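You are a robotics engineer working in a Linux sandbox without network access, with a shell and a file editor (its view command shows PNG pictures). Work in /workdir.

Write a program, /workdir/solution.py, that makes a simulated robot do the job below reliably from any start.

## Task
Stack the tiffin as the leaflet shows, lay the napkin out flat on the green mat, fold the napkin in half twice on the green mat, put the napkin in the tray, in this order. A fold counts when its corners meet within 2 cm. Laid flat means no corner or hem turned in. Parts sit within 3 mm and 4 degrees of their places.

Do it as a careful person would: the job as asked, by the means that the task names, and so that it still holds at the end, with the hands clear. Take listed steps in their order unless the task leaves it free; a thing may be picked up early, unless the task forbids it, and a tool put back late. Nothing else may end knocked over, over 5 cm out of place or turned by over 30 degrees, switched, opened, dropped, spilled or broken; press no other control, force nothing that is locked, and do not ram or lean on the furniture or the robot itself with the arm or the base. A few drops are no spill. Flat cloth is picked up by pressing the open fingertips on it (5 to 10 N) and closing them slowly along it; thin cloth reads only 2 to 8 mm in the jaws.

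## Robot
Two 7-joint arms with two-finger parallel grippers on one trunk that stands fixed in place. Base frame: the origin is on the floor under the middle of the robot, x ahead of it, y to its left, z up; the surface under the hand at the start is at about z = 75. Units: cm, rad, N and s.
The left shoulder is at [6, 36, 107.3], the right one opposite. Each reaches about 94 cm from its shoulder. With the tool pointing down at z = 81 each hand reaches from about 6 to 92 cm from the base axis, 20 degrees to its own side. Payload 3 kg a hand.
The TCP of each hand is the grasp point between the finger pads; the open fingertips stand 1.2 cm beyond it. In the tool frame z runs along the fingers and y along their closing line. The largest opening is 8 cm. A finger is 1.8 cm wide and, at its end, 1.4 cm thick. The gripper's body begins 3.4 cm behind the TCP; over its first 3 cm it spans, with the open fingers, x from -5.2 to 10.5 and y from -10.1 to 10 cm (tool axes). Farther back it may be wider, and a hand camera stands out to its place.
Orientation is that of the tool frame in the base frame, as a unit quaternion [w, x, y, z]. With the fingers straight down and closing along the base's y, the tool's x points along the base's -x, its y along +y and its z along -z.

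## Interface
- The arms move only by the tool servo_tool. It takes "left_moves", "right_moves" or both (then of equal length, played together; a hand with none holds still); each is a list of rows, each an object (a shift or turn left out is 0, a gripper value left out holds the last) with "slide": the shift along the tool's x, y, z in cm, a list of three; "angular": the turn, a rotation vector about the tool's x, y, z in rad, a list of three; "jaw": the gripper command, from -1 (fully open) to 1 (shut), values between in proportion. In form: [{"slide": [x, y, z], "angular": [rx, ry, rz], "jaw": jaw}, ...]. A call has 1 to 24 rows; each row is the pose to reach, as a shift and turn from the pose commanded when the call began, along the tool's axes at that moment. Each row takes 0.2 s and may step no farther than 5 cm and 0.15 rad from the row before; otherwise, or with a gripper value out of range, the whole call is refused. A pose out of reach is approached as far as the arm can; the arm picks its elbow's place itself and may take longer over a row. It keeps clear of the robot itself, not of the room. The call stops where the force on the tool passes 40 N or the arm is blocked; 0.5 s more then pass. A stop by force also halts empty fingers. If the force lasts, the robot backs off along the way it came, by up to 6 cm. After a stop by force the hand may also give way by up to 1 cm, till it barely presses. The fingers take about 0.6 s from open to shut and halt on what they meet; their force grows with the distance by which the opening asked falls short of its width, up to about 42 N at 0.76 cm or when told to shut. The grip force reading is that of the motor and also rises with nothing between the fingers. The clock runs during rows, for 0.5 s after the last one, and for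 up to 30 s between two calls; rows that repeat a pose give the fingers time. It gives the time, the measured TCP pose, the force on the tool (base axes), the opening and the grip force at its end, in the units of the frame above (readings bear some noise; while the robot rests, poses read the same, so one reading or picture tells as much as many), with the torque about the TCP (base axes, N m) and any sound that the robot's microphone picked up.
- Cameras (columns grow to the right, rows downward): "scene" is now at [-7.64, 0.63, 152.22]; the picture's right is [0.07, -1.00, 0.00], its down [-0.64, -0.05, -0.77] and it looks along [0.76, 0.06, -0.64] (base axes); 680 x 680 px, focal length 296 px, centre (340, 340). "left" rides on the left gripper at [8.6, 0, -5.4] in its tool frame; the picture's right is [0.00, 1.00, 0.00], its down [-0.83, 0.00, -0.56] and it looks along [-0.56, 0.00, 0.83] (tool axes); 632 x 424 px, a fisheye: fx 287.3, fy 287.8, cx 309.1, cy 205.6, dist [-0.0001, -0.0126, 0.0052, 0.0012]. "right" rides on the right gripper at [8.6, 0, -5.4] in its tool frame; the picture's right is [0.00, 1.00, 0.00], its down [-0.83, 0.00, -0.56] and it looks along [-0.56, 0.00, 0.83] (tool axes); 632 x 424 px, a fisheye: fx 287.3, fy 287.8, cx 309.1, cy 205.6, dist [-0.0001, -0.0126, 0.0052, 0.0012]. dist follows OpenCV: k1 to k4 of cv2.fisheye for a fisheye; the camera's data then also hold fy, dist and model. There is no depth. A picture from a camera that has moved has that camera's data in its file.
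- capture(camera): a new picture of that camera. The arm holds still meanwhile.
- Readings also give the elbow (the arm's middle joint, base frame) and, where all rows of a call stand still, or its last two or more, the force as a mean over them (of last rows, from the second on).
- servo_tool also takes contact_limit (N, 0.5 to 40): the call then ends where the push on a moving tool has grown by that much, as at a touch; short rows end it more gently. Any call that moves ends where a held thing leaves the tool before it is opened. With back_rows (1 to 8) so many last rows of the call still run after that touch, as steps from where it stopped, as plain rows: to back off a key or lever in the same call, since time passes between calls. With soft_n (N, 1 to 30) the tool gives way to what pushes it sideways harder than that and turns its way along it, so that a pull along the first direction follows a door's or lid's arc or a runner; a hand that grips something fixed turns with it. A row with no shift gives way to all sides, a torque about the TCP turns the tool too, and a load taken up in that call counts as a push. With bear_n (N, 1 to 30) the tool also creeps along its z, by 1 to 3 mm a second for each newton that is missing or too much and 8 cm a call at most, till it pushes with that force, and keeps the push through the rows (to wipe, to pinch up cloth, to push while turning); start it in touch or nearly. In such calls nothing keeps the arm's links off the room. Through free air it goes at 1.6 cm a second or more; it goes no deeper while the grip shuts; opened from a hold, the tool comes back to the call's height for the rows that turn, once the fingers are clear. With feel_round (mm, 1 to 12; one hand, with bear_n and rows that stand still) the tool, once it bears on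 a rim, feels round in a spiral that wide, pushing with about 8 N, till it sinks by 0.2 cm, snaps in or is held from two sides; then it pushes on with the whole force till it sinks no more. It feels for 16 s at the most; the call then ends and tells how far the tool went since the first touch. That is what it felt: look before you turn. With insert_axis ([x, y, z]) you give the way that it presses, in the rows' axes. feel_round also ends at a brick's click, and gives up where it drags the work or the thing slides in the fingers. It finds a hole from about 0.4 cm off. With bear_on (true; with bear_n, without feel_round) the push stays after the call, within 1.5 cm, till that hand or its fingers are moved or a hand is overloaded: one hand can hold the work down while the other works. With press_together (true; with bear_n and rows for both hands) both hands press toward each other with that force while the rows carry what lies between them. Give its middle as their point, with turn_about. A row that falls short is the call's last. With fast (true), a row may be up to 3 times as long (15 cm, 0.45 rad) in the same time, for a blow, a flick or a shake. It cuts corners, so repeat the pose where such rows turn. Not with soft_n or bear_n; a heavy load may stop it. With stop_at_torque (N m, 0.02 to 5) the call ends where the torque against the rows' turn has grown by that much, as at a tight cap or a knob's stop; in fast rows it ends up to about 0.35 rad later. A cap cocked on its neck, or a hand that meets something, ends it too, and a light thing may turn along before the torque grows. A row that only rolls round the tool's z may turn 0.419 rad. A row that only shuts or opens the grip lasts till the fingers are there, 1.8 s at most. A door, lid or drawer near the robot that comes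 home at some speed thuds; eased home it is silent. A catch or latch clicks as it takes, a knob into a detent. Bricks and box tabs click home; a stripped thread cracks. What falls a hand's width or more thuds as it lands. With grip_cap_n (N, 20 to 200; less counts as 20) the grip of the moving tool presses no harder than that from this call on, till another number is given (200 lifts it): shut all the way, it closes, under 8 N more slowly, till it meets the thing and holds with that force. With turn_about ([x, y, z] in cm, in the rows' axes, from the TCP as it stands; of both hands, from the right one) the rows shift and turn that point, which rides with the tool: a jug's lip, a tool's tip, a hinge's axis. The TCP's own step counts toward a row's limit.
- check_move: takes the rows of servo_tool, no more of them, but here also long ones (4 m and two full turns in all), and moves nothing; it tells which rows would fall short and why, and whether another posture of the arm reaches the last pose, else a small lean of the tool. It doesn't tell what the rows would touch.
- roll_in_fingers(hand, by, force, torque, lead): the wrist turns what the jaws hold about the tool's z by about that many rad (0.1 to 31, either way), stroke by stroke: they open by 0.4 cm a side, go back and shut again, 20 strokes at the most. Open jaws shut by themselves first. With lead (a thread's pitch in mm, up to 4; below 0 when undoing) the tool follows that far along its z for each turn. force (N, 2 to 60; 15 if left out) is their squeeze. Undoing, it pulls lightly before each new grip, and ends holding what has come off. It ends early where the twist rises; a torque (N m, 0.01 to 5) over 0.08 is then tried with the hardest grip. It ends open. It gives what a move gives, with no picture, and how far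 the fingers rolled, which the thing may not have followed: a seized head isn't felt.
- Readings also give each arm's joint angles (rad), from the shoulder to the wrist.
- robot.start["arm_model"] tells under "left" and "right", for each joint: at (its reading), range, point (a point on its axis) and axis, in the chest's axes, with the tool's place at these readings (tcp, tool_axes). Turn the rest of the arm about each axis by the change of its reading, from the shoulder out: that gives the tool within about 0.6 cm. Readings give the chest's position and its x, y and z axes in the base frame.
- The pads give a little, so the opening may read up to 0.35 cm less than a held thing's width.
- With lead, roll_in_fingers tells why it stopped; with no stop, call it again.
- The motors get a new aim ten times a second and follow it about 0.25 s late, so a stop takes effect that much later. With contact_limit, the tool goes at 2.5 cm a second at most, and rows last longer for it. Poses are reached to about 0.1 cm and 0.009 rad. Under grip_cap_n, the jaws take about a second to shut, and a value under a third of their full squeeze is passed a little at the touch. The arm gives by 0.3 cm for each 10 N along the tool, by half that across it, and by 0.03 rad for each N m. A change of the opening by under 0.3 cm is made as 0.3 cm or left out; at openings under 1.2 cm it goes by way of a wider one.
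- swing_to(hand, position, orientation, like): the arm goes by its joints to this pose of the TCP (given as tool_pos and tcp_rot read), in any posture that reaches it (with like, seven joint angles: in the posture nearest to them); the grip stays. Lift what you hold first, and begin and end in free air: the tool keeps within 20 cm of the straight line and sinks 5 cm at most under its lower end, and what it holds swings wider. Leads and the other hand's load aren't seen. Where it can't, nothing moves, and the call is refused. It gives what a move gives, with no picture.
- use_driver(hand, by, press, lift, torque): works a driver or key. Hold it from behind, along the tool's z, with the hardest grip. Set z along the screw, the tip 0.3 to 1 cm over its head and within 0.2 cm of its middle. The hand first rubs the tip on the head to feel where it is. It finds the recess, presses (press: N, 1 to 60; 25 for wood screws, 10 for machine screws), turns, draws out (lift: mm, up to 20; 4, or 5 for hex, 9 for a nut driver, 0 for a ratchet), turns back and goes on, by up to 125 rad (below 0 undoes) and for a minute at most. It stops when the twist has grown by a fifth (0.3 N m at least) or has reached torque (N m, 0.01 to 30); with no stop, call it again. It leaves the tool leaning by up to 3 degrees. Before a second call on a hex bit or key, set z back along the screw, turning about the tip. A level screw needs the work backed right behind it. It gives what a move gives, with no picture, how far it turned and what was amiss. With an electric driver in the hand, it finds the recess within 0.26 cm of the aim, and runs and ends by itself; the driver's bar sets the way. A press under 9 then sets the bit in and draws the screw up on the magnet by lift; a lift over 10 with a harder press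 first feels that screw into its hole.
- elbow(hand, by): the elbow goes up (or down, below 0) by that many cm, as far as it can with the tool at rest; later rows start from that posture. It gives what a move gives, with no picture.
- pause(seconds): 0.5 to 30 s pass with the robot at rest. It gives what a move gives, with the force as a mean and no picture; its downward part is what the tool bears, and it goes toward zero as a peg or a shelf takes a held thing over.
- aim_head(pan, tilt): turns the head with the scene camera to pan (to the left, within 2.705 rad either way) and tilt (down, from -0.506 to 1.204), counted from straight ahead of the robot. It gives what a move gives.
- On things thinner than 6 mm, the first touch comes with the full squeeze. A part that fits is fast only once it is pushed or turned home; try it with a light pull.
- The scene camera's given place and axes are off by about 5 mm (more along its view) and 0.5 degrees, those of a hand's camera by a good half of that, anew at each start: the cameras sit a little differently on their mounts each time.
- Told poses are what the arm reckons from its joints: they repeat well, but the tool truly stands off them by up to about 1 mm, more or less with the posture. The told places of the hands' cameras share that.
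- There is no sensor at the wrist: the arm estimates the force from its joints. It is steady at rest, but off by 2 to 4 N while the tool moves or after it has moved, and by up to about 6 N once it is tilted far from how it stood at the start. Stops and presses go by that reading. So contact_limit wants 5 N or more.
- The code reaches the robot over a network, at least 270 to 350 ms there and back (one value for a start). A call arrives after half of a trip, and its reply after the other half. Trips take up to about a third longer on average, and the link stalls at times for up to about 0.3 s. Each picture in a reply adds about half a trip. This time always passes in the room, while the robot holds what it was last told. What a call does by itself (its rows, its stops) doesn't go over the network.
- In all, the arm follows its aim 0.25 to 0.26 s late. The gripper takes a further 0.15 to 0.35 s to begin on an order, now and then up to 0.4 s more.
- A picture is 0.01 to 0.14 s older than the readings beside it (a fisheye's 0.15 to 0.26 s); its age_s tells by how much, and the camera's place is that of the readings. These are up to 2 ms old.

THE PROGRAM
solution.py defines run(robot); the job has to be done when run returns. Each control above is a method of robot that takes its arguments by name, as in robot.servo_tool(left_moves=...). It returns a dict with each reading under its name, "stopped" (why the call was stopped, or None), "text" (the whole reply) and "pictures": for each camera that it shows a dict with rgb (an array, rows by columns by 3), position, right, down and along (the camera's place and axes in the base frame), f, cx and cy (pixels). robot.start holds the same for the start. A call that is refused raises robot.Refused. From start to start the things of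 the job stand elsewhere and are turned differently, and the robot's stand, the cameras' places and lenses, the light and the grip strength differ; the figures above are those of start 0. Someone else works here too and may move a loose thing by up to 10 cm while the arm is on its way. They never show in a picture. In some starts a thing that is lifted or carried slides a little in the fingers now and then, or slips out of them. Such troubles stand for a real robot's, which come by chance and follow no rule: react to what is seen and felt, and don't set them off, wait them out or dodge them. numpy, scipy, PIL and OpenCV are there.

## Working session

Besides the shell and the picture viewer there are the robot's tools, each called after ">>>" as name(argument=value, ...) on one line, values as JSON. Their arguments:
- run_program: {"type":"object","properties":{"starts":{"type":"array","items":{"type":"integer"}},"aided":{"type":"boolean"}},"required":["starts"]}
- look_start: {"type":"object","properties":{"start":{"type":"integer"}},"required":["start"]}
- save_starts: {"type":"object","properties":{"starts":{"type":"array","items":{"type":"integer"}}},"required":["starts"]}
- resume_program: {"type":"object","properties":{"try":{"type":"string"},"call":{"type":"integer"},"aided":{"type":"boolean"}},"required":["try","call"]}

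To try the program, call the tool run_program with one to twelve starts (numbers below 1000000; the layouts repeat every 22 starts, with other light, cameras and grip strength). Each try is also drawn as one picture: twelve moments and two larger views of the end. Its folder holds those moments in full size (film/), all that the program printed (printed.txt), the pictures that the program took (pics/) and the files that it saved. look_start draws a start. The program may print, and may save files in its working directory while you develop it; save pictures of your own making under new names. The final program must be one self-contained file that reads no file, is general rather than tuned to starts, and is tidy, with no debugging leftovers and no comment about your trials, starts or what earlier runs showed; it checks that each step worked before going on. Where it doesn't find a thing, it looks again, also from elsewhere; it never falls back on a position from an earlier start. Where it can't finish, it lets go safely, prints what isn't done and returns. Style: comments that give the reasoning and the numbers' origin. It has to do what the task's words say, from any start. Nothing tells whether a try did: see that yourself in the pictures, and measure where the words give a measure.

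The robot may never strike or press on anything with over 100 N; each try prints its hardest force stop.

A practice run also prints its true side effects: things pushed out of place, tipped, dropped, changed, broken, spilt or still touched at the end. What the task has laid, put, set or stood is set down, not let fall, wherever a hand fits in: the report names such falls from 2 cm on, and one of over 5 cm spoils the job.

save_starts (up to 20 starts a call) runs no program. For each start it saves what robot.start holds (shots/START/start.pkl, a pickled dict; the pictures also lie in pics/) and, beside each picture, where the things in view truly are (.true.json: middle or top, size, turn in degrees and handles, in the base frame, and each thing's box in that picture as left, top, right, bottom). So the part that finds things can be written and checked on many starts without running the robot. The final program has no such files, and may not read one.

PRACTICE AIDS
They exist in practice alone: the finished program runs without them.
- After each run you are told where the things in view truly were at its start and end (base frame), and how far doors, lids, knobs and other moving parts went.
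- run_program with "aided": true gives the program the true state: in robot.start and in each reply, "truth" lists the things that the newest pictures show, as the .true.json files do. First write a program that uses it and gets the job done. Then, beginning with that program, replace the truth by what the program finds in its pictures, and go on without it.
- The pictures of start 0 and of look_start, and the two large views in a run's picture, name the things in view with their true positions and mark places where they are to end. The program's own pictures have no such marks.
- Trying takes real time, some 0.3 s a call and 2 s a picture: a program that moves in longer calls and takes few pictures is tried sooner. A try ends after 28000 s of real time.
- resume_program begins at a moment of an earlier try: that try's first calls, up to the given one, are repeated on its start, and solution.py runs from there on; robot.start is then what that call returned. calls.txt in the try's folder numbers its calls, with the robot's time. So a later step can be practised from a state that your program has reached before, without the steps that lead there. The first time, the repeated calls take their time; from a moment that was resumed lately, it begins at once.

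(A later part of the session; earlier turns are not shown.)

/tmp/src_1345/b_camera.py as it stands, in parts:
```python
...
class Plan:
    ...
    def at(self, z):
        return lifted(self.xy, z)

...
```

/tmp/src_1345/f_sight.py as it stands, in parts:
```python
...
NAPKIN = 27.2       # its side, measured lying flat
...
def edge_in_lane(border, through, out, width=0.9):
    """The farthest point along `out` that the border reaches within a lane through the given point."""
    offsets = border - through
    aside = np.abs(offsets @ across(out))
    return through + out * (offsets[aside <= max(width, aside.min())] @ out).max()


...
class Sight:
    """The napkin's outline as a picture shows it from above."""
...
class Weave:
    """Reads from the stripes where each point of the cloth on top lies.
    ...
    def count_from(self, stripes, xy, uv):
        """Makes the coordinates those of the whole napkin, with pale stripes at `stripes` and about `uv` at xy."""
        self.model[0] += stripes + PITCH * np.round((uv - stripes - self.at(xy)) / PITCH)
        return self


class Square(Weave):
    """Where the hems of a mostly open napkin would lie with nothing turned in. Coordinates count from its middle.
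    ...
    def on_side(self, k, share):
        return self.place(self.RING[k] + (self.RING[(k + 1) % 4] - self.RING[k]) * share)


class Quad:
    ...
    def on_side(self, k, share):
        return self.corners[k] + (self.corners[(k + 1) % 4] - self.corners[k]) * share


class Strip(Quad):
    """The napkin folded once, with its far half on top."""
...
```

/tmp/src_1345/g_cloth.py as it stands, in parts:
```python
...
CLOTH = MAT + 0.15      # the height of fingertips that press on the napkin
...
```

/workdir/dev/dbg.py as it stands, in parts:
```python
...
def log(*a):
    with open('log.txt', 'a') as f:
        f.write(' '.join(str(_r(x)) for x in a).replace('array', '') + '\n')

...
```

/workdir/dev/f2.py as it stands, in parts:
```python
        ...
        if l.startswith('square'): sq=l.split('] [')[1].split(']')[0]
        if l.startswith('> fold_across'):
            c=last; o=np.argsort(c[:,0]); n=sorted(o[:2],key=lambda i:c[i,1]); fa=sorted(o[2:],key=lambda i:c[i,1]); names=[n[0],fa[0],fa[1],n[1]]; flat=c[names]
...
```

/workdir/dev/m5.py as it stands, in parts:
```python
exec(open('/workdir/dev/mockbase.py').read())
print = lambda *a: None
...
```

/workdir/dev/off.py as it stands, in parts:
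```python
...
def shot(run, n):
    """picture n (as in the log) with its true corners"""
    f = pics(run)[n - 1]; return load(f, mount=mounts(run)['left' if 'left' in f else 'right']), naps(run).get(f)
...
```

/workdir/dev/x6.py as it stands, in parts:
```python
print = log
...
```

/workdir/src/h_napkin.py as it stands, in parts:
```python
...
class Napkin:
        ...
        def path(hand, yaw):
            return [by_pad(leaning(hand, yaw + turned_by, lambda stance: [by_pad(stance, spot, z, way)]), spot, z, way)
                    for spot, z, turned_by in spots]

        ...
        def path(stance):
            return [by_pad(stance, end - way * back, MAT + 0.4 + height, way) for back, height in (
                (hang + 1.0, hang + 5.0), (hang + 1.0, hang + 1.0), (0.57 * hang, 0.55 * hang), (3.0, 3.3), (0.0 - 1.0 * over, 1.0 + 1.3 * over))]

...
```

View /workdir/v/a.png

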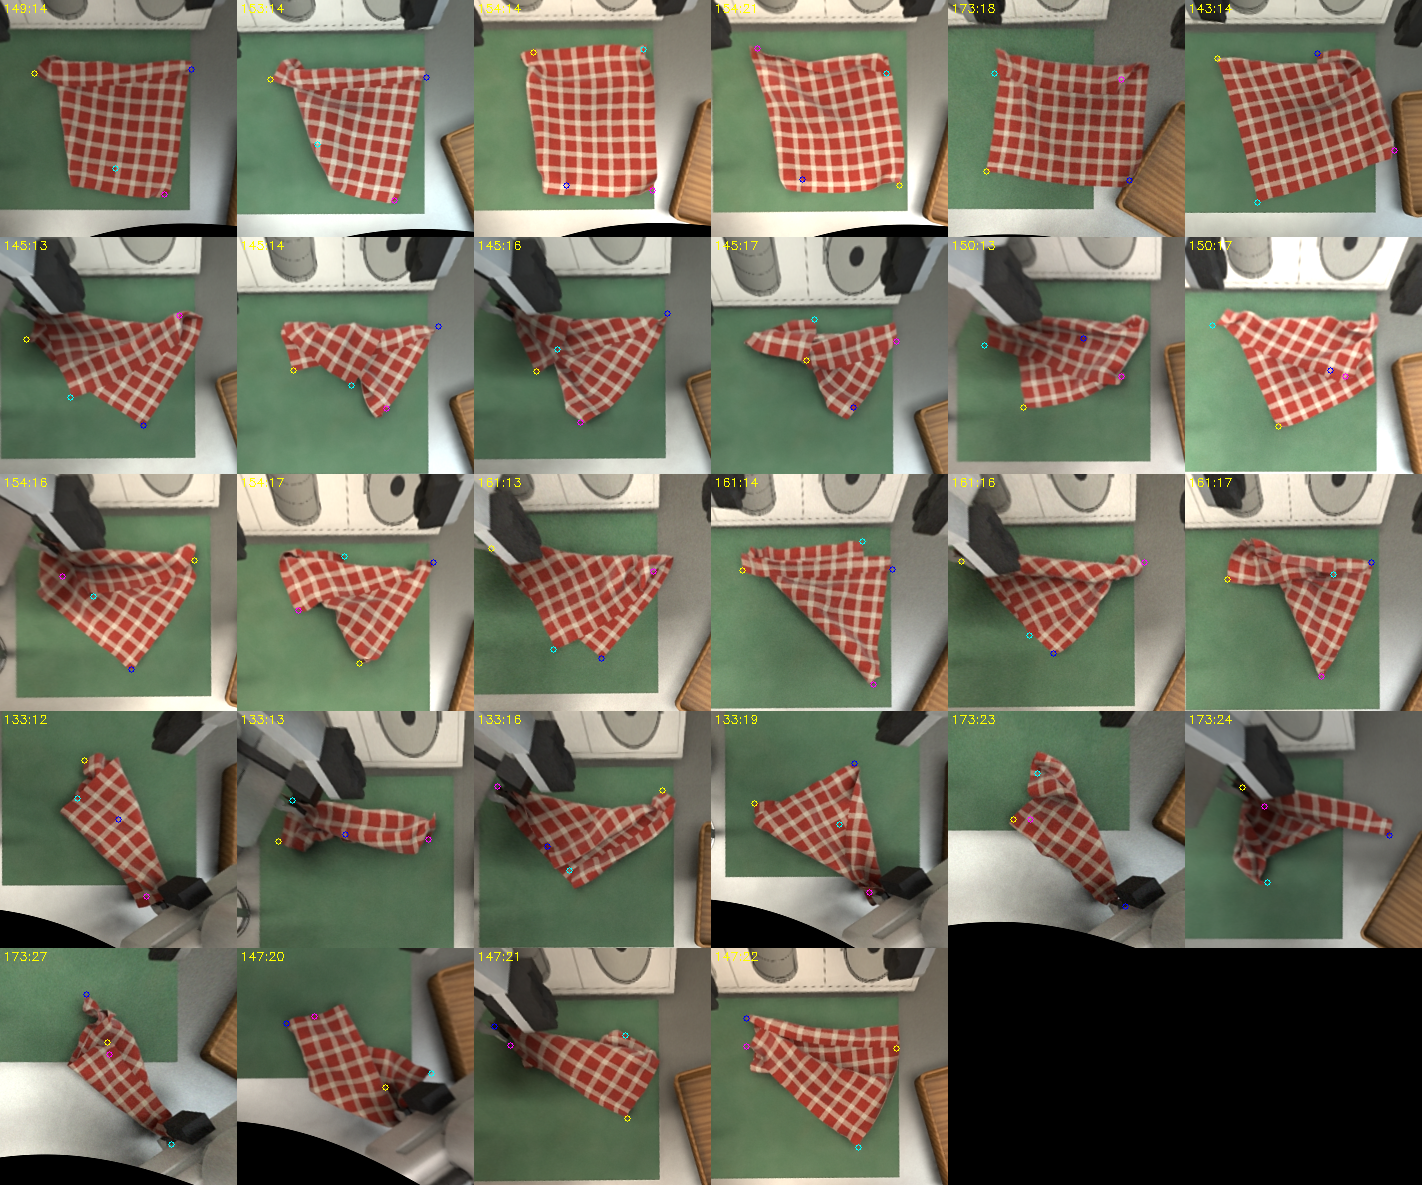

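```bash
cd /workdir; python3 - <<'E'
import re,glob,numpy as np
rows=[]
for d in sorted(glob.glob('runs/07[345]_start*')):
    last=None; seen=set()
    for l in open(d+'/log.txt'):
        l=re.sub(r' +',' ',l).strip()
        if l.startswith('pic'): last=l.split(); 
        if l.startswith('square') and last[0] not in seen:
            seen.add(last[0])
            v=[float(x) for x in re.findall(r'-?\d+\.?\d*',l)]
            z=[float(p.split(',')[2]) for p in last[3:7]]
            rows.append((float(last[8]),d[5:8]+':'+d.split('start')[1]+':'+last[0][3:],v[0],v[1],v[2],max(v[3:7]),max(v[7:11]),v[11],float(last[10]),max(z)))
rows.sort(reverse=True)
print('open name area fit excess maxgap cornergap sum top cz')
for r in rows:
    if r[0]>=0.92: print(*r)
E
```

```text
open name area fit excess maxgap cornergap sum top cz
0.98 075:156:18 710.96 1.0 0.19 1.4 1.4 16.34 1.0 0.9
0.98 075:156:15 702.62 0.99 0.01 2.34 2.34 19.34 1.3 0.9
0.97 075:161:21 698.13 1.0 0.19 1.93 1.8 21.27 1.4 1.2
0.97 075:156:16 701.44 1.0 0.11 2.03 2.03 17.65 0.9 0.9
0.97 075:153:18 715.6 1.0 0.1 0.91 0.79 13.2 1.5 1.2
0.97 075:149:18 709.68 0.99 0.07 1.85 1.85 18.05 1.5 0.5
0.97 075:146:16 704.05 1.0 0.31 0.76 0.76 14.36 1.1 0.9
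0.97 075:146:15 703.23 1.0 0.34 1.08 1.08 14.66 1.1 0.9
0.97 074:132:19 716.76 0.99 0.12 0.69 0.69 17.74 1.3 1.1
0.97 073:130:17 708.45 0.99 0.32 0.63 0.63 14.34 1.8 1.0
0.97 073:130:15 706.97 1.0 0.24 1.72 1.71 20.5 1.2 1.2
0.97 073:124:24 720.67 1.0 0.15 0.79 0.79 13.67 1.4 1.4
0.97 073:124:23 719.1 1.0 0.15 0.94 0.94 12.8 1.4 1.4
0.96 075:156:19 699.67 1.0 0.24 1.77 1.77 16.99 0.9 0.6
0.96 075:149:24 713.44 1.0 0.18 1.88 1.88 18.82 1.9 0.9
0.96 075:149:20 702.48 0.98 0.12 1.76 1.76 17.44 1.2 0.5
0.96 075:149:19 706.48 0.98 0.11 1.8 1.8 17.76 1.0 0.5
0.96 075:147:17 706.73 1.0 0.08 0.88 0.88 16.47 1.5 1.5
0.96 074:177:21 703.48 1.0 0.3 0.79 0.79 16.69 1.0 0.6
0.96 074:177:20 703.02 1.0 0.25 2.06 2.06 20.34 1.2 0.9
0.96 074:137:17 697.98 1.0 0.14 0.8 0.8 14.07 1.0 0.6
0.96 074:137:16 695.8 1.0 0.17 1.13 1.13 14.51 1.0 0.6
0.96 074:135:19 698.65 1.0 0.05 2.38 2.38 24.76 1.6 1.6
0.96 074:135:17 704.21 1.0 0.23 2.33 2.33 18.34 1.4 1.3
0.96 074:135:16 704.64 1.0 0.27 2.29 2.29 19.34 1.4 1.3
0.96 074:132:18 716.56 1.0 0.17 1.48 1.48 17.13 1.4 1.1
0.96 073:173:17 704.43 1.0 0.23 0.89 0.63 13.37 2.0 2.0
0.96 073:173:15 699.89 1.0 0.22 1.75 1.75 18.36 0.9 0.9
0.96 073:123:19 702.48 1.0 0.13 1.02 1.02 19.0 1.6 1.5
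0.96 073:121:20 702.21 1.0 0.27 1.19 1.03 18.14 1.8 0.8
0.95 075:161:25 686.63 1.0 0.14 1.59 1.59 21.81 1.4 0.9
0.95 075:161:23 686.2 1.0 0.51 1.73 1.48 20.46 1.4 1.1
0.95 075:161:22 688.62 1.0 0.21 1.83 1.83 25.65 1.4 0.6
0.95 075:150:24 687.56 1.0 -0.03 2.27 2.27 25.51 1.3 1.2
0.95 075:149:25 705.02 0.99 0.18 1.67 1.67 18.03 1.1 0.9
0.95 075:145:26 696.2 1.0 0.24 2.29 2.29 22.58 1.3 1.2
0.95 075:133:29 694.73 0.99 0.29 1.39 1.25 23.74 1.3 0.9
0.95 074:195:25 692.89 1.0 0.05 2.02 2.02 26.55 1.7 1.7
0.95 074:195:20 694.46 0.98 0.03 2.24 2.24 28.43 1.1 0.7
0.95 074:195:19 686.79 1.0 0.08 2.57 2.57 26.84 1.7 0.8
0.95 074:142:15 691.98 1.0 0.21 1.78 1.78 23.25 1.4 1.4
0.95 074:141:22 701.12 1.0 0.29 2.61 2.61 19.67 2.0 2.0
0.95 074:140:15 715.27 1.0 0.45 1.02 1.02 12.14 1.7 1.3
0.95 074:135:20 694.8 0.97 0.06 1.33 1.33 23.59 1.5 1.5
0.95 074:135:18 698.3 1.0 0.24 2.42 2.42 18.59 1.4 1.3
0.95 073:173:16 696.45 1.0 0.15 1.62 1.62 17.69 0.9 0.8
0.95 073:128:22 693.59 0.97 0.19 1.28 1.28 17.78 1.2 0.8
0.95 073:127:22 688.84 1.0 0.15 2.37 2.37 23.03 2.1 2.1
0.95 073:127:17 692.93 1.0 0.37 1.92 1.92 16.7 1.2 1.2
0.95 073:127:16 695.24 1.0 0.26 1.9 1.9 18.04 1.2 1.2
0.95 073:124:22 709.27 1.0 0.21 1.4 1.4 12.13 1.4 0.9
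0.95 073:124:21 711.19 1.0 0.23 1.75 1.75 14.96 1.4 0.9
0.95 073:123:21 702.55 1.0 0.5 1.96 1.96 28.87 1.8 1.8
0.95 073:120:27 716.05 1.0 0.08 0.68 0.68 13.08 1.9 1.6
0.95 073:120:25 704.25 1.0 0.11 1.51 1.51 16.56 1.2 0.9
0.94 075:150:25 692.36 1.0 0.27 2.39 2.39 22.76 1.7 1.7
0.94 075:150:23 677.39 0.99 0.07 2.3 2.3 24.71 1.4 1.4
0.94 075:147:16 692.17 1.0 0.07 1.91 1.91 20.74 1.8 1.5
0.94 075:145:25 687.92 1.0 0.14 2.16 2.16 25.45 1.5 1.5
0.94 075:143:15 693.06 1.0 0.16 0.93 0.93 12.54 1.4 0.9
0.94 075:133:30 695.77 0.98 0.14 1.38 1.38 24.59 1.3 0.2
0.94 074:195:26 686.77 1.0 0.04 1.87 1.87 27.91 1.3 1.0
0.94 074:195:23 682.36 0.93 0.27 1.75 1.75 24.77 1.9 1.9
0.94 074:195:22 685.42 0.98 0.19 2.22 2.22 24.57 1.0 0.7
0.94 074:195:21 688.02 0.96 0.06 2.22 2.22 28.73 1.2 0.7
0.94 074:142:16 693.62 1.0 0.4 0.66 0.64 11.84 1.4 1.4
0.94 074:141:23 694.2 1.0 0.33 0.86 0.86 10.65 1.9 1.4
0.94 074:140:16 710.52 1.0 0.32 0.83 0.83 10.55 1.1 1.1
0.94 074:139:21 684.1 1.0 0.19 1.0 1.0 18.99 1.3 1.1
0.94 073:155:15 686.51 1.0 0.39 1.14 0.58 20.09 1.0 0.8
0.94 073:130:16 684.89 1.0 0.28 1.94 1.75 20.33 1.4 1.2
0.94 073:128:21 696.13 1.0 0.29 2.32 2.32 18.38 1.9 1.9
0.94 073:127:23 684.03 0.99 0.17 2.59 1.09 23.16 1.9 1.2
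0.94 073:127:15 688.42 1.0 0.18 1.99 1.99 18.97 1.2 1.2
0.94 073:123:23 689.34 1.0 0.09 1.56 1.52 21.92 1.5 1.5
0.94 073:123:20 694.8 0.99 0.22 0.87 0.87 18.46 1.6 1.5
0.94 073:121:19 690.29 1.0 0.1 1.79 1.79 22.75 1.6 1.6
0.94 073:120:26 692.03 1.0 0.3 1.72 1.72 15.48 1.2 0.9
0.93 075:154:31 696.0 1.0 0.18 1.56 1.56 18.15 2.3 2.3
0.93 075:150:26 687.59 1.0 0.17 0.97 0.82 19.52 1.4 1.4
0.93 075:150:22 677.18 1.0 0.09 2.11 2.11 22.54 1.5 1.5
0.93 075:149:23 683.59 1.0 0.03 2.58 2.16 36.39 1.4 1.4
0.93 075:149:21 681.16 1.0 0.1 2.53 2.53 37.8 1.4 1.2
0.93 074:139:20 685.95 0.98 0.17 1.52 1.52 22.36 2.2 1.1
0.93 074:139:19 694.0 0.99 0.24 2.62 2.62 19.47 1.5 1.5
0.93 074:136:21 689.01 1.0 0.33 1.88 1.88 18.56 1.3 1.3
0.93 073:155:16 680.26 0.98 0.32 0.57 0.41 14.64 1.4 0.9
0.93 073:123:22 679.55 1.0 0.13 3.15 3.15 27.86 1.8 1.8
0.92 075:154:32 695.28 1.0 0.17 0.81 0.81 16.47 1.8 1.8
0.92 075:149:22 676.74 1.0 0.06 2.25 2.03 31.81 1.6 1.6
0.92 075:145:22 666.23 1.0 0.2 2.52 2.47 36.62 1.6 1.1
0.92 074:177:19 677.69 0.93 0.36 1.54 1.54 18.29 1.9 1.9
0.92 074:136:22 681.73 1.0 0.24 1.3 1.3 17.07 1.3 1.3
```

```bash
cd /workdir; cat > dev/st.py <<'E'
import sys; sys.path.insert(0,'/workdir/dev')
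from off import *
import pickle
from multiprocessing import Pool
jobs=[]
for d in sorted(glob.glob('/workdir/runs/06[6-9]_start*')+glob.glob('/workdir/runs/07*_start*')):
    if not os.path.exists(d+'/log.txt'): continue
    L=[re.sub(r' +',' ',l).strip() for l in open(d+'/log.txt')]; last=None; flat=None
    for l in L:
        if l.startswith('pic'): last=int(l.split()[0][3:])
        if l.startswith('> fold_across'): flat=last
        if l.startswith('strip') and flat: jobs.append((os.path.basename(d),flat,last)); flat=None
def one(j):
    try:
        run,a,b=j; P,C=shot(run,a); Q=Square(Sight(P,C[:,:2].mean(0)))
        o=np.argsort(C[:,0]); n=sorted(o[:2],key=lambda i:C[i,1]); fa=sorted(o[2:],key=lambda i:C[i,1]); names=[n[0],fa[0],fa[1],n[1]]
        P,D=shot(run,b); S=Sight(P,D[:,:2].mean(0)-(5,0),CLOTH+0.3); st=Strip(S,Q.stripes); D=D[names]
        top=Weave(S).count_from(Q.stripes,st.centre,np.array([NAPKIN/4,0.]))
        uf=[top.at(st.on_side(0,s))[0] for s in (0.85,0.15)]
        ends=[np.mean([edge_in_lane(S.border,st.on_side(k,s),st.out[k],0.5) for s in sh],0) for k,sh in ((1,(0.65,0.8)),(3,(0.2,0.35)))]
        ve=[top.at(e)[1] for e in ends]
        far=[top.at(edge_in_lane(S.border,st.on_side(2,s),st.out[2],0.5))[0] for s in (0.12,0.88)]
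        return dict(name=run[:3]+':'+run[9:]+':%d'%b,shear=Q.shear,fg=Q.gaps[::14],fm=np.linalg.norm(Q.corners[[1,2,3,0]]-C[names,:2],axis=1),corners=st.corners,tips=st.tips,lengths=st.lengths,gaps=st.gaps,uf=uf,ve=ve,far=far,R=D[1]-D[0],L=D[2]-D[3],D=D)
    except Exception as e: return None
if __name__=='__main__':
    with Pool(8) as p: r=[x for x in p.map(one,jobs) if x]
    pickle.dump(r,open('/tmp/strips.pk','wb'))
    for x in r: print(x['name'],'sh %.1f'%x['shear'],'R',x['R'].round(1),'L',x['L'].round(1),'len',x['lengths'].round(1),'uf',np.round(x['uf'],1),'ve',np.round(x['ve'],1),'far',np.round(x['far'],1),'tiperr',(x['tips']-x['D'][1:3,:2]).ravel().round(1))
E
time python3 dev/st.py | sed -e 's/  */ /g'
```

```text
068:111:23 sh -1.6 R [ 3.1 -1.9 0.7] L [ 0.6 -1.6 -0.1] len [29. 14.4 26.6 12. ] uf [1.3 1. ] ve [-13.8 13.4] far [15.8 13.9] tiperr [ 9.2 1.4 11.8 0.9]
068:85:22 sh -0.2 R [ 0.4 0.2 -0.5] L [0.3 0.3 0. ] len [27.1 12.4 26.4 12.7] uf [1.2 1. ] ve [-13.5 13.4] far [14. 13.9] tiperr [12.1 0.5 12.6 -0.3]
068:88:23 sh -0.7 R [ 0.6 0. -0.8] L [3.5 0.2 0.5] len [27. 11.9 26.4 13.9] uf [0.9 0.9] ve [-13.5 13.4] far [13.8 14.7] tiperr [11.3 0.4 9.2 -0.2]
068:90:23 sh -1.0 R [ 3.6 -1.8 -0.2] L [ 0.3 -1.6 0. ] len [28.7 13.3 26.6 13.8] uf [1.1 0.8] ve [-14.3 13.4] far [14.9 14.7] tiperr [ 8.6 1.9 11.9 1.2]
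068:93:28 sh 1.5 R [-0.4 0.1 -1.2] L [0.7 1. 0.3] len [27.7 12.9 26.4 13.2] uf [0.9 1. ] ve [-13.4 13.8] far [14.8 14.7] tiperr [12. 0.8 11.9 0. ]
068:96:23 sh -0.8 R [ 3.2 -2.5 0.7] L [-0.8 -1.6 -0.5] len [29.1 13.1 26.1 12.8] uf [1.1 0.8] ve [-14.2 13.3] far [15.7 13.6] tiperr [ 8.7 1.1 13. -0.2]
068:97:22 sh 0.0 R [ 0.4 1.1 -0.5] L [0.4 0.4 0. ] len [27.7 12.5 26.3 12.7] uf [1.1 1. ] ve [-13.4 13.4] far [14. 13.9] tiperr [11.9 -0.9 12.5 -0.8]
071:101:22 sh 0.3 R [ 0.8 0.7 -0.6] L [0.5 0.4 0. ] len [27.8 12.2 26.4 12.9] uf [1.1 0.8] ve [-13.4 13.6] far [14. 14.] tiperr [11.1 -1. 12.3 -1.2]
071:96:20 sh 1.3 R [-0.5 0.4 -1.4] L [0.7 1.1 0. ] len [27.6 13.1 26.2 13.3] uf [1.1 1.3] ve [-13.3 13.6] far [14.7 14.7] tiperr [12.3 0.2 11.7 -0.8]
071:98:22 sh 0.7 R [1.6 1.3 0.2] L [0.4 0.4 0. ] len [27.6 12.7 26.4 12.7] uf [0.9 0.9] ve [-13.5 13.4] far [13.9 14. ] tiperr [10.8 -1.4 11.8 -1.3]
071:99:22 sh 0.2 R [ 0.4 -0.5 -0.8] L [ 0.5 0.3 -0.6] len [27.2 13. 26.6 13.4] uf [1.3 1.2] ve [-13.4 13.6] far [14.7 14.7] tiperr [12.5 0. 12. -0.7]
072:112:16 sh 0.5 R [ 1.3 0.9 -0.1] L [ 0.3 0.5 -0.9] len [27.3 12.6 26.8 13. ] uf [0.9 1. ] ve [-13.5 13.4] far [13.9 14. ] tiperr [11.2 -1.8 12.2 -1. ]
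072:113:18 sh -0.4 R [1. 0.2 0.7] L [ 0.3 -0.1 0. ] len [27.1 12.8 26.3 12.6] uf [1. 0.9] ve [-13.6 13.5] far [14. 14.] tiperr [11.5 0.1 12.2 -0.4]
072:114:18 sh -0.6 R [ 0.8 -0.4 0.4] L [ 0.3 -0.2 -1.1] len [27.4 13.5 26.6 13.5] uf [1.2 1.1] ve [-13.5 13.5] far [14.7 14.7] tiperr [11.4 0.3 12. 0. ]
072:115:22 sh -1.3 R [ 1.7 -1.6 0.5] L [ 2.4 -0.7 0. ] len [27.8 13.1 26.1 12.8] uf [1. 0.9] ve [-13.6 13.2] far [13.8 13.6] tiperr [10.9 0.7 10.2 0.4]
072:116:17 sh 0.2 R [ 0.5 0.7 -0.7] L [0.4 0.2 0.1] len [28. 12.6 26.1 12.8] uf [1.1 1. ] ve [-13.4 13.6] far [14. 13.9] tiperr [11.9 -0.3 12.2 -0.5]
072:117:16 sh -0.3 R [-0.4 -1.5 -1. ] L [ 0.1 -0.3 -0.6] len [27.3 13.4 26.4 13.4] uf [1.1 1.1] ve [-13.4 13.3] far [14.7 14.7] tiperr [12.3 0.4 12.3 -0.2]
072:118:16 sh -2.0 R [ 0.7 -1.2 0. ] L [ 0.9 -1. -0.4] len [27.9 12.7 26.3 13. ] uf [1. 0.7] ve [-13.9 13.4] far [13.8 14.1] tiperr [12.1 0.8 11.7 -0.3]
072:122:22 sh -0.0 R [ 2.4 0.3 -0.2] L [ 1.2 -0.1 0. ] len [27.3 13.9 26.9 13.2] uf [0.8 0.9] ve [-13.5 13.4] far [15.3 15.1] tiperr [10. -0.3 10.7 -0.3]
072:133:21 sh 0.1 R [1.4 1.9 0.2] L [0.5 1.1 0. ] len [27.2 13.5 26.9 13.1] uf [1. 1.2] ve [-13.5 13.5] far [14.6 14.7] tiperr [11. -1.5 11.7 -0.4]
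073:121:21 sh -0.1 R [1.3 0.3 0.4] L [ 0.3 -1. 0.8] len [26.6 12.6 26.9 12.2] uf [1.1 1.2] ve [-13.8 13.7] far [13.4 13.2] tiperr [0.1 0. 0.8 0.8]
073:124:25 sh -0.4 R [-0.8 -0.3 1.2] L [ 0.1 -1. 0.7] len [26.9 13.4 27.6 13.4] uf [0.2 0.3] ve [-13.4 13.8] far [13.4 13.3] tiperr [1.1 0. 0.2 0.7]
073:128:23 sh 0.3 R [ 0.5 -0.4 1.1] L [ 0.2 -0.4 0.7] len [26.2 13.6 26.8 12.8] uf [0.1 0.2] ve [-13.6 13.7] far [13.4 13.4] tiperr [ 0.5 -0.2 0.2 -0.2]
073:130:18 sh 0.8 R [-0.2 1.8 1.8] L [0.2 0.3 0.4] len [26.6 13.3 27.5 13.3] uf [0.1 0.2] ve [-13.8 13.4] far [12.7 13.6] tiperr [ 1.3 -0.9 0.3 0.3]
073:155:17 sh -1.4 R [ 0.3 -0.5 0.3] L [ 0.4 -1.1 1.5] len [26.5 12.8 27.7 13.3] uf [0.3 0.2] ve [-13.4 14. ] far [13.4 13.5] tiperr [ 0.2 -0.1 0.3 0.5]
073:173:18 sh 1.0 R [0.6 1.1 1.3] L [-0.7 0.4 1.9] len [26.5 13.7 27.3 13. ] uf [0.1 0.2] ve [-13.8 13.4] far [13.4 13.4] tiperr [ 0.3 -0.5 1.1 0.1]
074:132:20 sh -0.7 R [0.4 0.4 0.8] L [-0.3 0. 1.4] len [26.8 12.5 27.1 12.8] uf [1.1 1. ] ve [-13.5 13.3] far [13.6 13.5] tiperr [ 0.1 -0.3 0.5 -0. ]
074:135:21 sh 1.0 R [-0.6 2.2 1.9] L [ 0.1 -0.2 0. ] len [26.7 13.1 27.5 13.2] uf [0.2 0.3] ve [-13.9 13.5] far [13.1 13.5] tiperr [ 1.5 -1.5 0.7 0.5]
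074:136:23 sh -1.7 R [ 0.4 -2. 2.7] L [-0.2 -1.7 1. ] len [25.9 12.7 28.2 12.4] uf [1.2 1.1] ve [-13.9 14.1] far [13.3 13.5] tiperr [ 0.8 -0.4 0.3 0.7]
074:137:18 sh -1.8 R [ 0.2 -0.8 0.2] L [ 0.3 -1.3 0.6] len [26.6 13.1 27.8 13.2] uf [0.3 0.1] ve [-13.3 14.1] far [13.5 13.4] tiperr [ 0.2 -0.2 0.3 0.2]
074:139:22 sh -0.3 R [ 0.6 -0.8 -0.6] L [ 0.3 -0.7 0.8] len [26. 13.1 27.4 13. ] uf [0.4 0.1] ve [-13.4 13.6] far [13.4 13.2] tiperr [ 0.6 -0.6 0.5 0.3]
074:140:17 sh -1.5 R [-0.3 -0.5 -0.5] L [ 1.8 -1.7 0.9] len [26.9 13.7 28.2 13. ] uf [0. 0.2] ve [-13.4 15. ] far [13.6 13.4] tiperr [ 0.5 -0.7 0.1 -0.2]
074:141:24 sh -1.8 R [-0.4 -1. 1.4] L [-0.5 -2.1 1.2] len [26.7 12.1 27.9 12.9] uf [1. 1.] ve [-13.5 14.1] far [13.4 13.6] tiperr [0.6 0. 1.2 1.1]
074:142:17 sh -1.2 R [ 0.4 -0.6 0.7] L [-0.3 -0.8 0.5] len [26.2 12.2 27.9 13.1] uf [1.1 1. ] ve [-13.7 13.9] far [13.4 13.4] tiperr [0.5 0. 0.8 0. ]
074:177:22 sh -0.4 R [0.5 0. 0.9] L [ 0.2 -1. 0.7] len [27.1 12.7 27.4 13.6] uf [0.3 0.1] ve [-13.5 13.9] far [13.3 13.6] tiperr [ 0.1 -0.2 0.5 0.5]
075:143:16 sh -0.6 R [1. 1.1 0.2] L [ 0.4 -0.1 0. ] len [26.7 12.5 27.2 13.5] uf [0.6 0.2] ve [-13.5 13.4] far [12.9 13.4] tiperr [ 0.4 -0.7 0.2 0.1]
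075:146:17 sh -1.6 R [ 0.9 -1.5 -0.4] L [ 0.8 -1. 1. ] len [26.3 13.1 27.6 13.1] uf [0.2 0.2] ve [-13.4 14.2] far [13.4 13.5] tiperr [ 0.6 0.1 0.3 -0.2]
075:150:27 sh -0.9 R [ 0.9 -0.3 0.9] L [ 1.1 -0.9 1. ] len [26.8 12.6 26.8 11.8] uf [0.9 1. ] ve [-13.3 14. ] far [13.6 11.8] tiperr [ 0.2 0. 0.3 -0. ]
075:153:19 sh -0.0 R [-0.8 1.2 1.2] L [1.4 1.2 1. ] len [26.9 13.4 26.9 13.2] uf [0.2 0.3] ve [-13.4 13.5] far [13. 13.5] tiperr [ 1.3 -1. 0.3 0.1]
075:156:20 sh -0.6 R [ 1.5 -1.1 1.7] L [ 0.4 -0.6 0.3] len [26.9 13. 27.6 12.6] uf [1.1 1. ] ve [-13.6 13.5] far [13.7 13.7] tiperr [0.5 0.1 0.4 0.3]
real	0m25.067s
user	0m46.779s
sys	0m1.908s
```

```bash
cd /workdir; sed -e 's/  */ /g' runs/075_start147/log.txt | grep -A8 "> fold_across" | cut -c1-260; sed -e 's/  */ /g' runs/075_start173/log.txt | sed -n '4,24p' | cut -c1-200;  sed -e 's/  */ /g' runs/075_start133/log.txt | sed -n '8,22p' | cut -c1-200; ls runs/075_start143 runs/075_start143/pics | head -20; grep -l "press_home\|Tiffin" -r runs/*/printed.txt | head -3
```

```text
> fold_across
 . gather True (0.55 0.18)
 !! 360.5 ['stopped in row 5 (left hand): the held thing left the tool; the commanded pose is now the measured one']
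 . lay False (0.0 0.18)
STRIP REJECTED
 pic18 r t369 66.9,-12.2,1.4 67.5,-12.6,0.1 57.0,10.9,0.1 76.8,9.2,0.4 open 0.49 top 6.6 sides [ 1.5 25.7 19.9 23.6] max 25.7
 pic19 r t378 66.9,-12.2,1.4 67.5,-12.6,0.1 57.0,10.9,0.1 76.8,9.2,0.4 open 0.49 top 6.6 sides [ 1.5 25.7 19.9 23.6] max 25.7
> open_up
tip right ([ 70.21 -14.04] [ 0.44 -0.9 ] 0.31) False
 pic10 r t59 83.0,-4.0,0.1 88.5,-10.8,-0.1 91.6,-20.3,-0.1 76.8,-13.1,-0.1 open 0.26 top 5.5 sides [ 8.7 10. 16.5 11. ] max 18.4
 pic11 r t62 83.0,-4.0,0.1 88.5,-10.8,-0.1 91.6,-20.3,-0.1 76.8,-13.1,-0.1 open 0.26 top 5.5 sides [ 8.7 10. 16.5 11. ] max 18.4
> open_up
tip right ([ 74.92 -13.99] [-0.93 0.38] 0.74) False
 . gather True (7.99 0.22)
 pic12 l t93 57.8,20.3,0.1 57.7,29.6,0.1 50.8,12.6,0.1 39.3,10.0,1.8 open 0.39 top 5.1 sides [ 9.3 18.3 11.9 21.2] max 26.9
second ([57.48 29.37] [0.55 0.83] 0.92) [55.37 28.08 76.55 0.8 0. 0. ] 4.5
 joints l (57.15 26.4 76.56) (-0.07 0.53 0.21 2.28 -0.3 0.35 1.2) (-1.2 -2.9 7.8)
 !! 108.6 ['stopped in row 16 (left hand): the force on the tool passed its limit at 40 N (the readings are from after the stop); the commanded pose is now the measured one']
 . gather True (0.19 0.22)
tight 26.82 29.89 (2.0 1.0 -0.3) (1.6 0.6 1.2)
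 . lay True (0.19 0.22)
 pic13 r t147 55.8,11.1,2.0 75.5,23.9,1.9 59.0,5.9,1.0 73.4,-0.8,0.9 open 0.44 top 3.4 sides [23.5 24.4 15.9 21.3] max 24.8
second ([56.17 11.5 ] [-1. 0.08] 0.81) [59.09 10.51 76.74 0.5 0.22 0.12] 5.4
 . gather False (0.19 0.0)
 joints l (75.55 21.98 78.23) (0.13 0.9 0.07 1.46 0.08 0.82 1.22) (1.2 -0.3 -0.4)
 joints r (58.07 12.71 92.44) (1.15 0.6 -0.43 1.74 0.27 0.61 0.12) (1.2 0.6 1.8)
 !! 167.5 ['right hand out of reach, approached as far as the arm can: row 3 (row 3: the arm would meet the other arm; short by 4.6 cm and 0.0 rad)']
 pic14 r t167 55.2,11.0,0.8 75.5,23.9,1.9 56.7,10.4,0.6 71.7,-1.3,1.0 open 0.43 top 3.4 sides [24.1 23.2 19. 20.6] max 25.5
second ([55.54 10.88] [-1. 0.04] 0.35) [58.64 10.23 76.55 0.51 0. 0. ] 5.4
 joints l (75.55 21.99 78.23) (0.13 0.9 0.07 1.46 0.08 0.82 1.22) (1.1 -0.2 -0.3)
 pic12 l t86 65.8,-3.5,0.1 72.3,-4.7,0.6 62.0,-10.8,0.1 48.8,-14.6,2.2 open 0.3 top 4.9 sides [ 6.6 12. 13.9 20.4] max 25.6
second ([64.33 -1.17] [-0.04 1. ] 0.8) [64.25 -4.17 76.74 0.75 -0.18 -0.17] 4.5
 . gather True (0.33 0.22)
tight 21.28 23.62 (1.6 -2.8 -1.3) (0.0 3.3 0.6)
 . lay True (0.33 0.22)
 pic13 r t135 76.1,1.6,2.6 70.8,6.3,0.1 71.4,-6.4,1.2 71.1,-20.6,0.1 open 0.22 top 4.3 sides [ 7.5 12.8 14.2 22.9] max 26.9
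second ([ 68.59 -17.81] [-0.94 -0.34] 0.33) [ 71.53 -16.68 76.74 1.21 0.09 0.23] 5.4
 . gather True (0.33 0.18)
tight 19.5 19.22 (2.0 -5.8 -0.3) (0.2 6.0 0.1)
 joints l (66.18 -1.78 82.42) (0.78 0.75 -0.23 1.72 0.02 0.47 2.05) (-0.2 0.0 0.1)
 joints r (66.85 -20.3 81.95) (0.54 0.58 -0.26 2.09 0.22 0.25 -1.44) (0.0 0.4 -1.2)
 !! 169.2 ['left hand out of reach, approached as far as the arm can: row 21 (row 21: the arm would meet the other arm; short by 0.9 cm and 0.0 rad)']
 joints l (67.05 -1.78 81.92) (0.78 0.78 -0.23 1.69 0.02 0.47 2.06) (0.2 -0.3 0.1)
 joints r (68.76 -20.29 80.86) (0.52 0.64 -0.24 2.02 0.23 0.23 -1.44) (1.2 0.6 -0.2)
 !! 170.4 ['left hand out of reach, approached as far as the arm can: row 2 (row 2: the arm would meet the other arm; short by 1.2 cm and 0.017 rad)']
runs/075_start143:
calls.txt
film
film.png
log.txt
pics
printed.txt
solution.py

runs/075_start143/pics:
000_left.json
000_left.png
000_right.json
000_right.png
000_scene.json
000_scene.png
004_left.json
004_left.png
006_left.json
006_left.png
```

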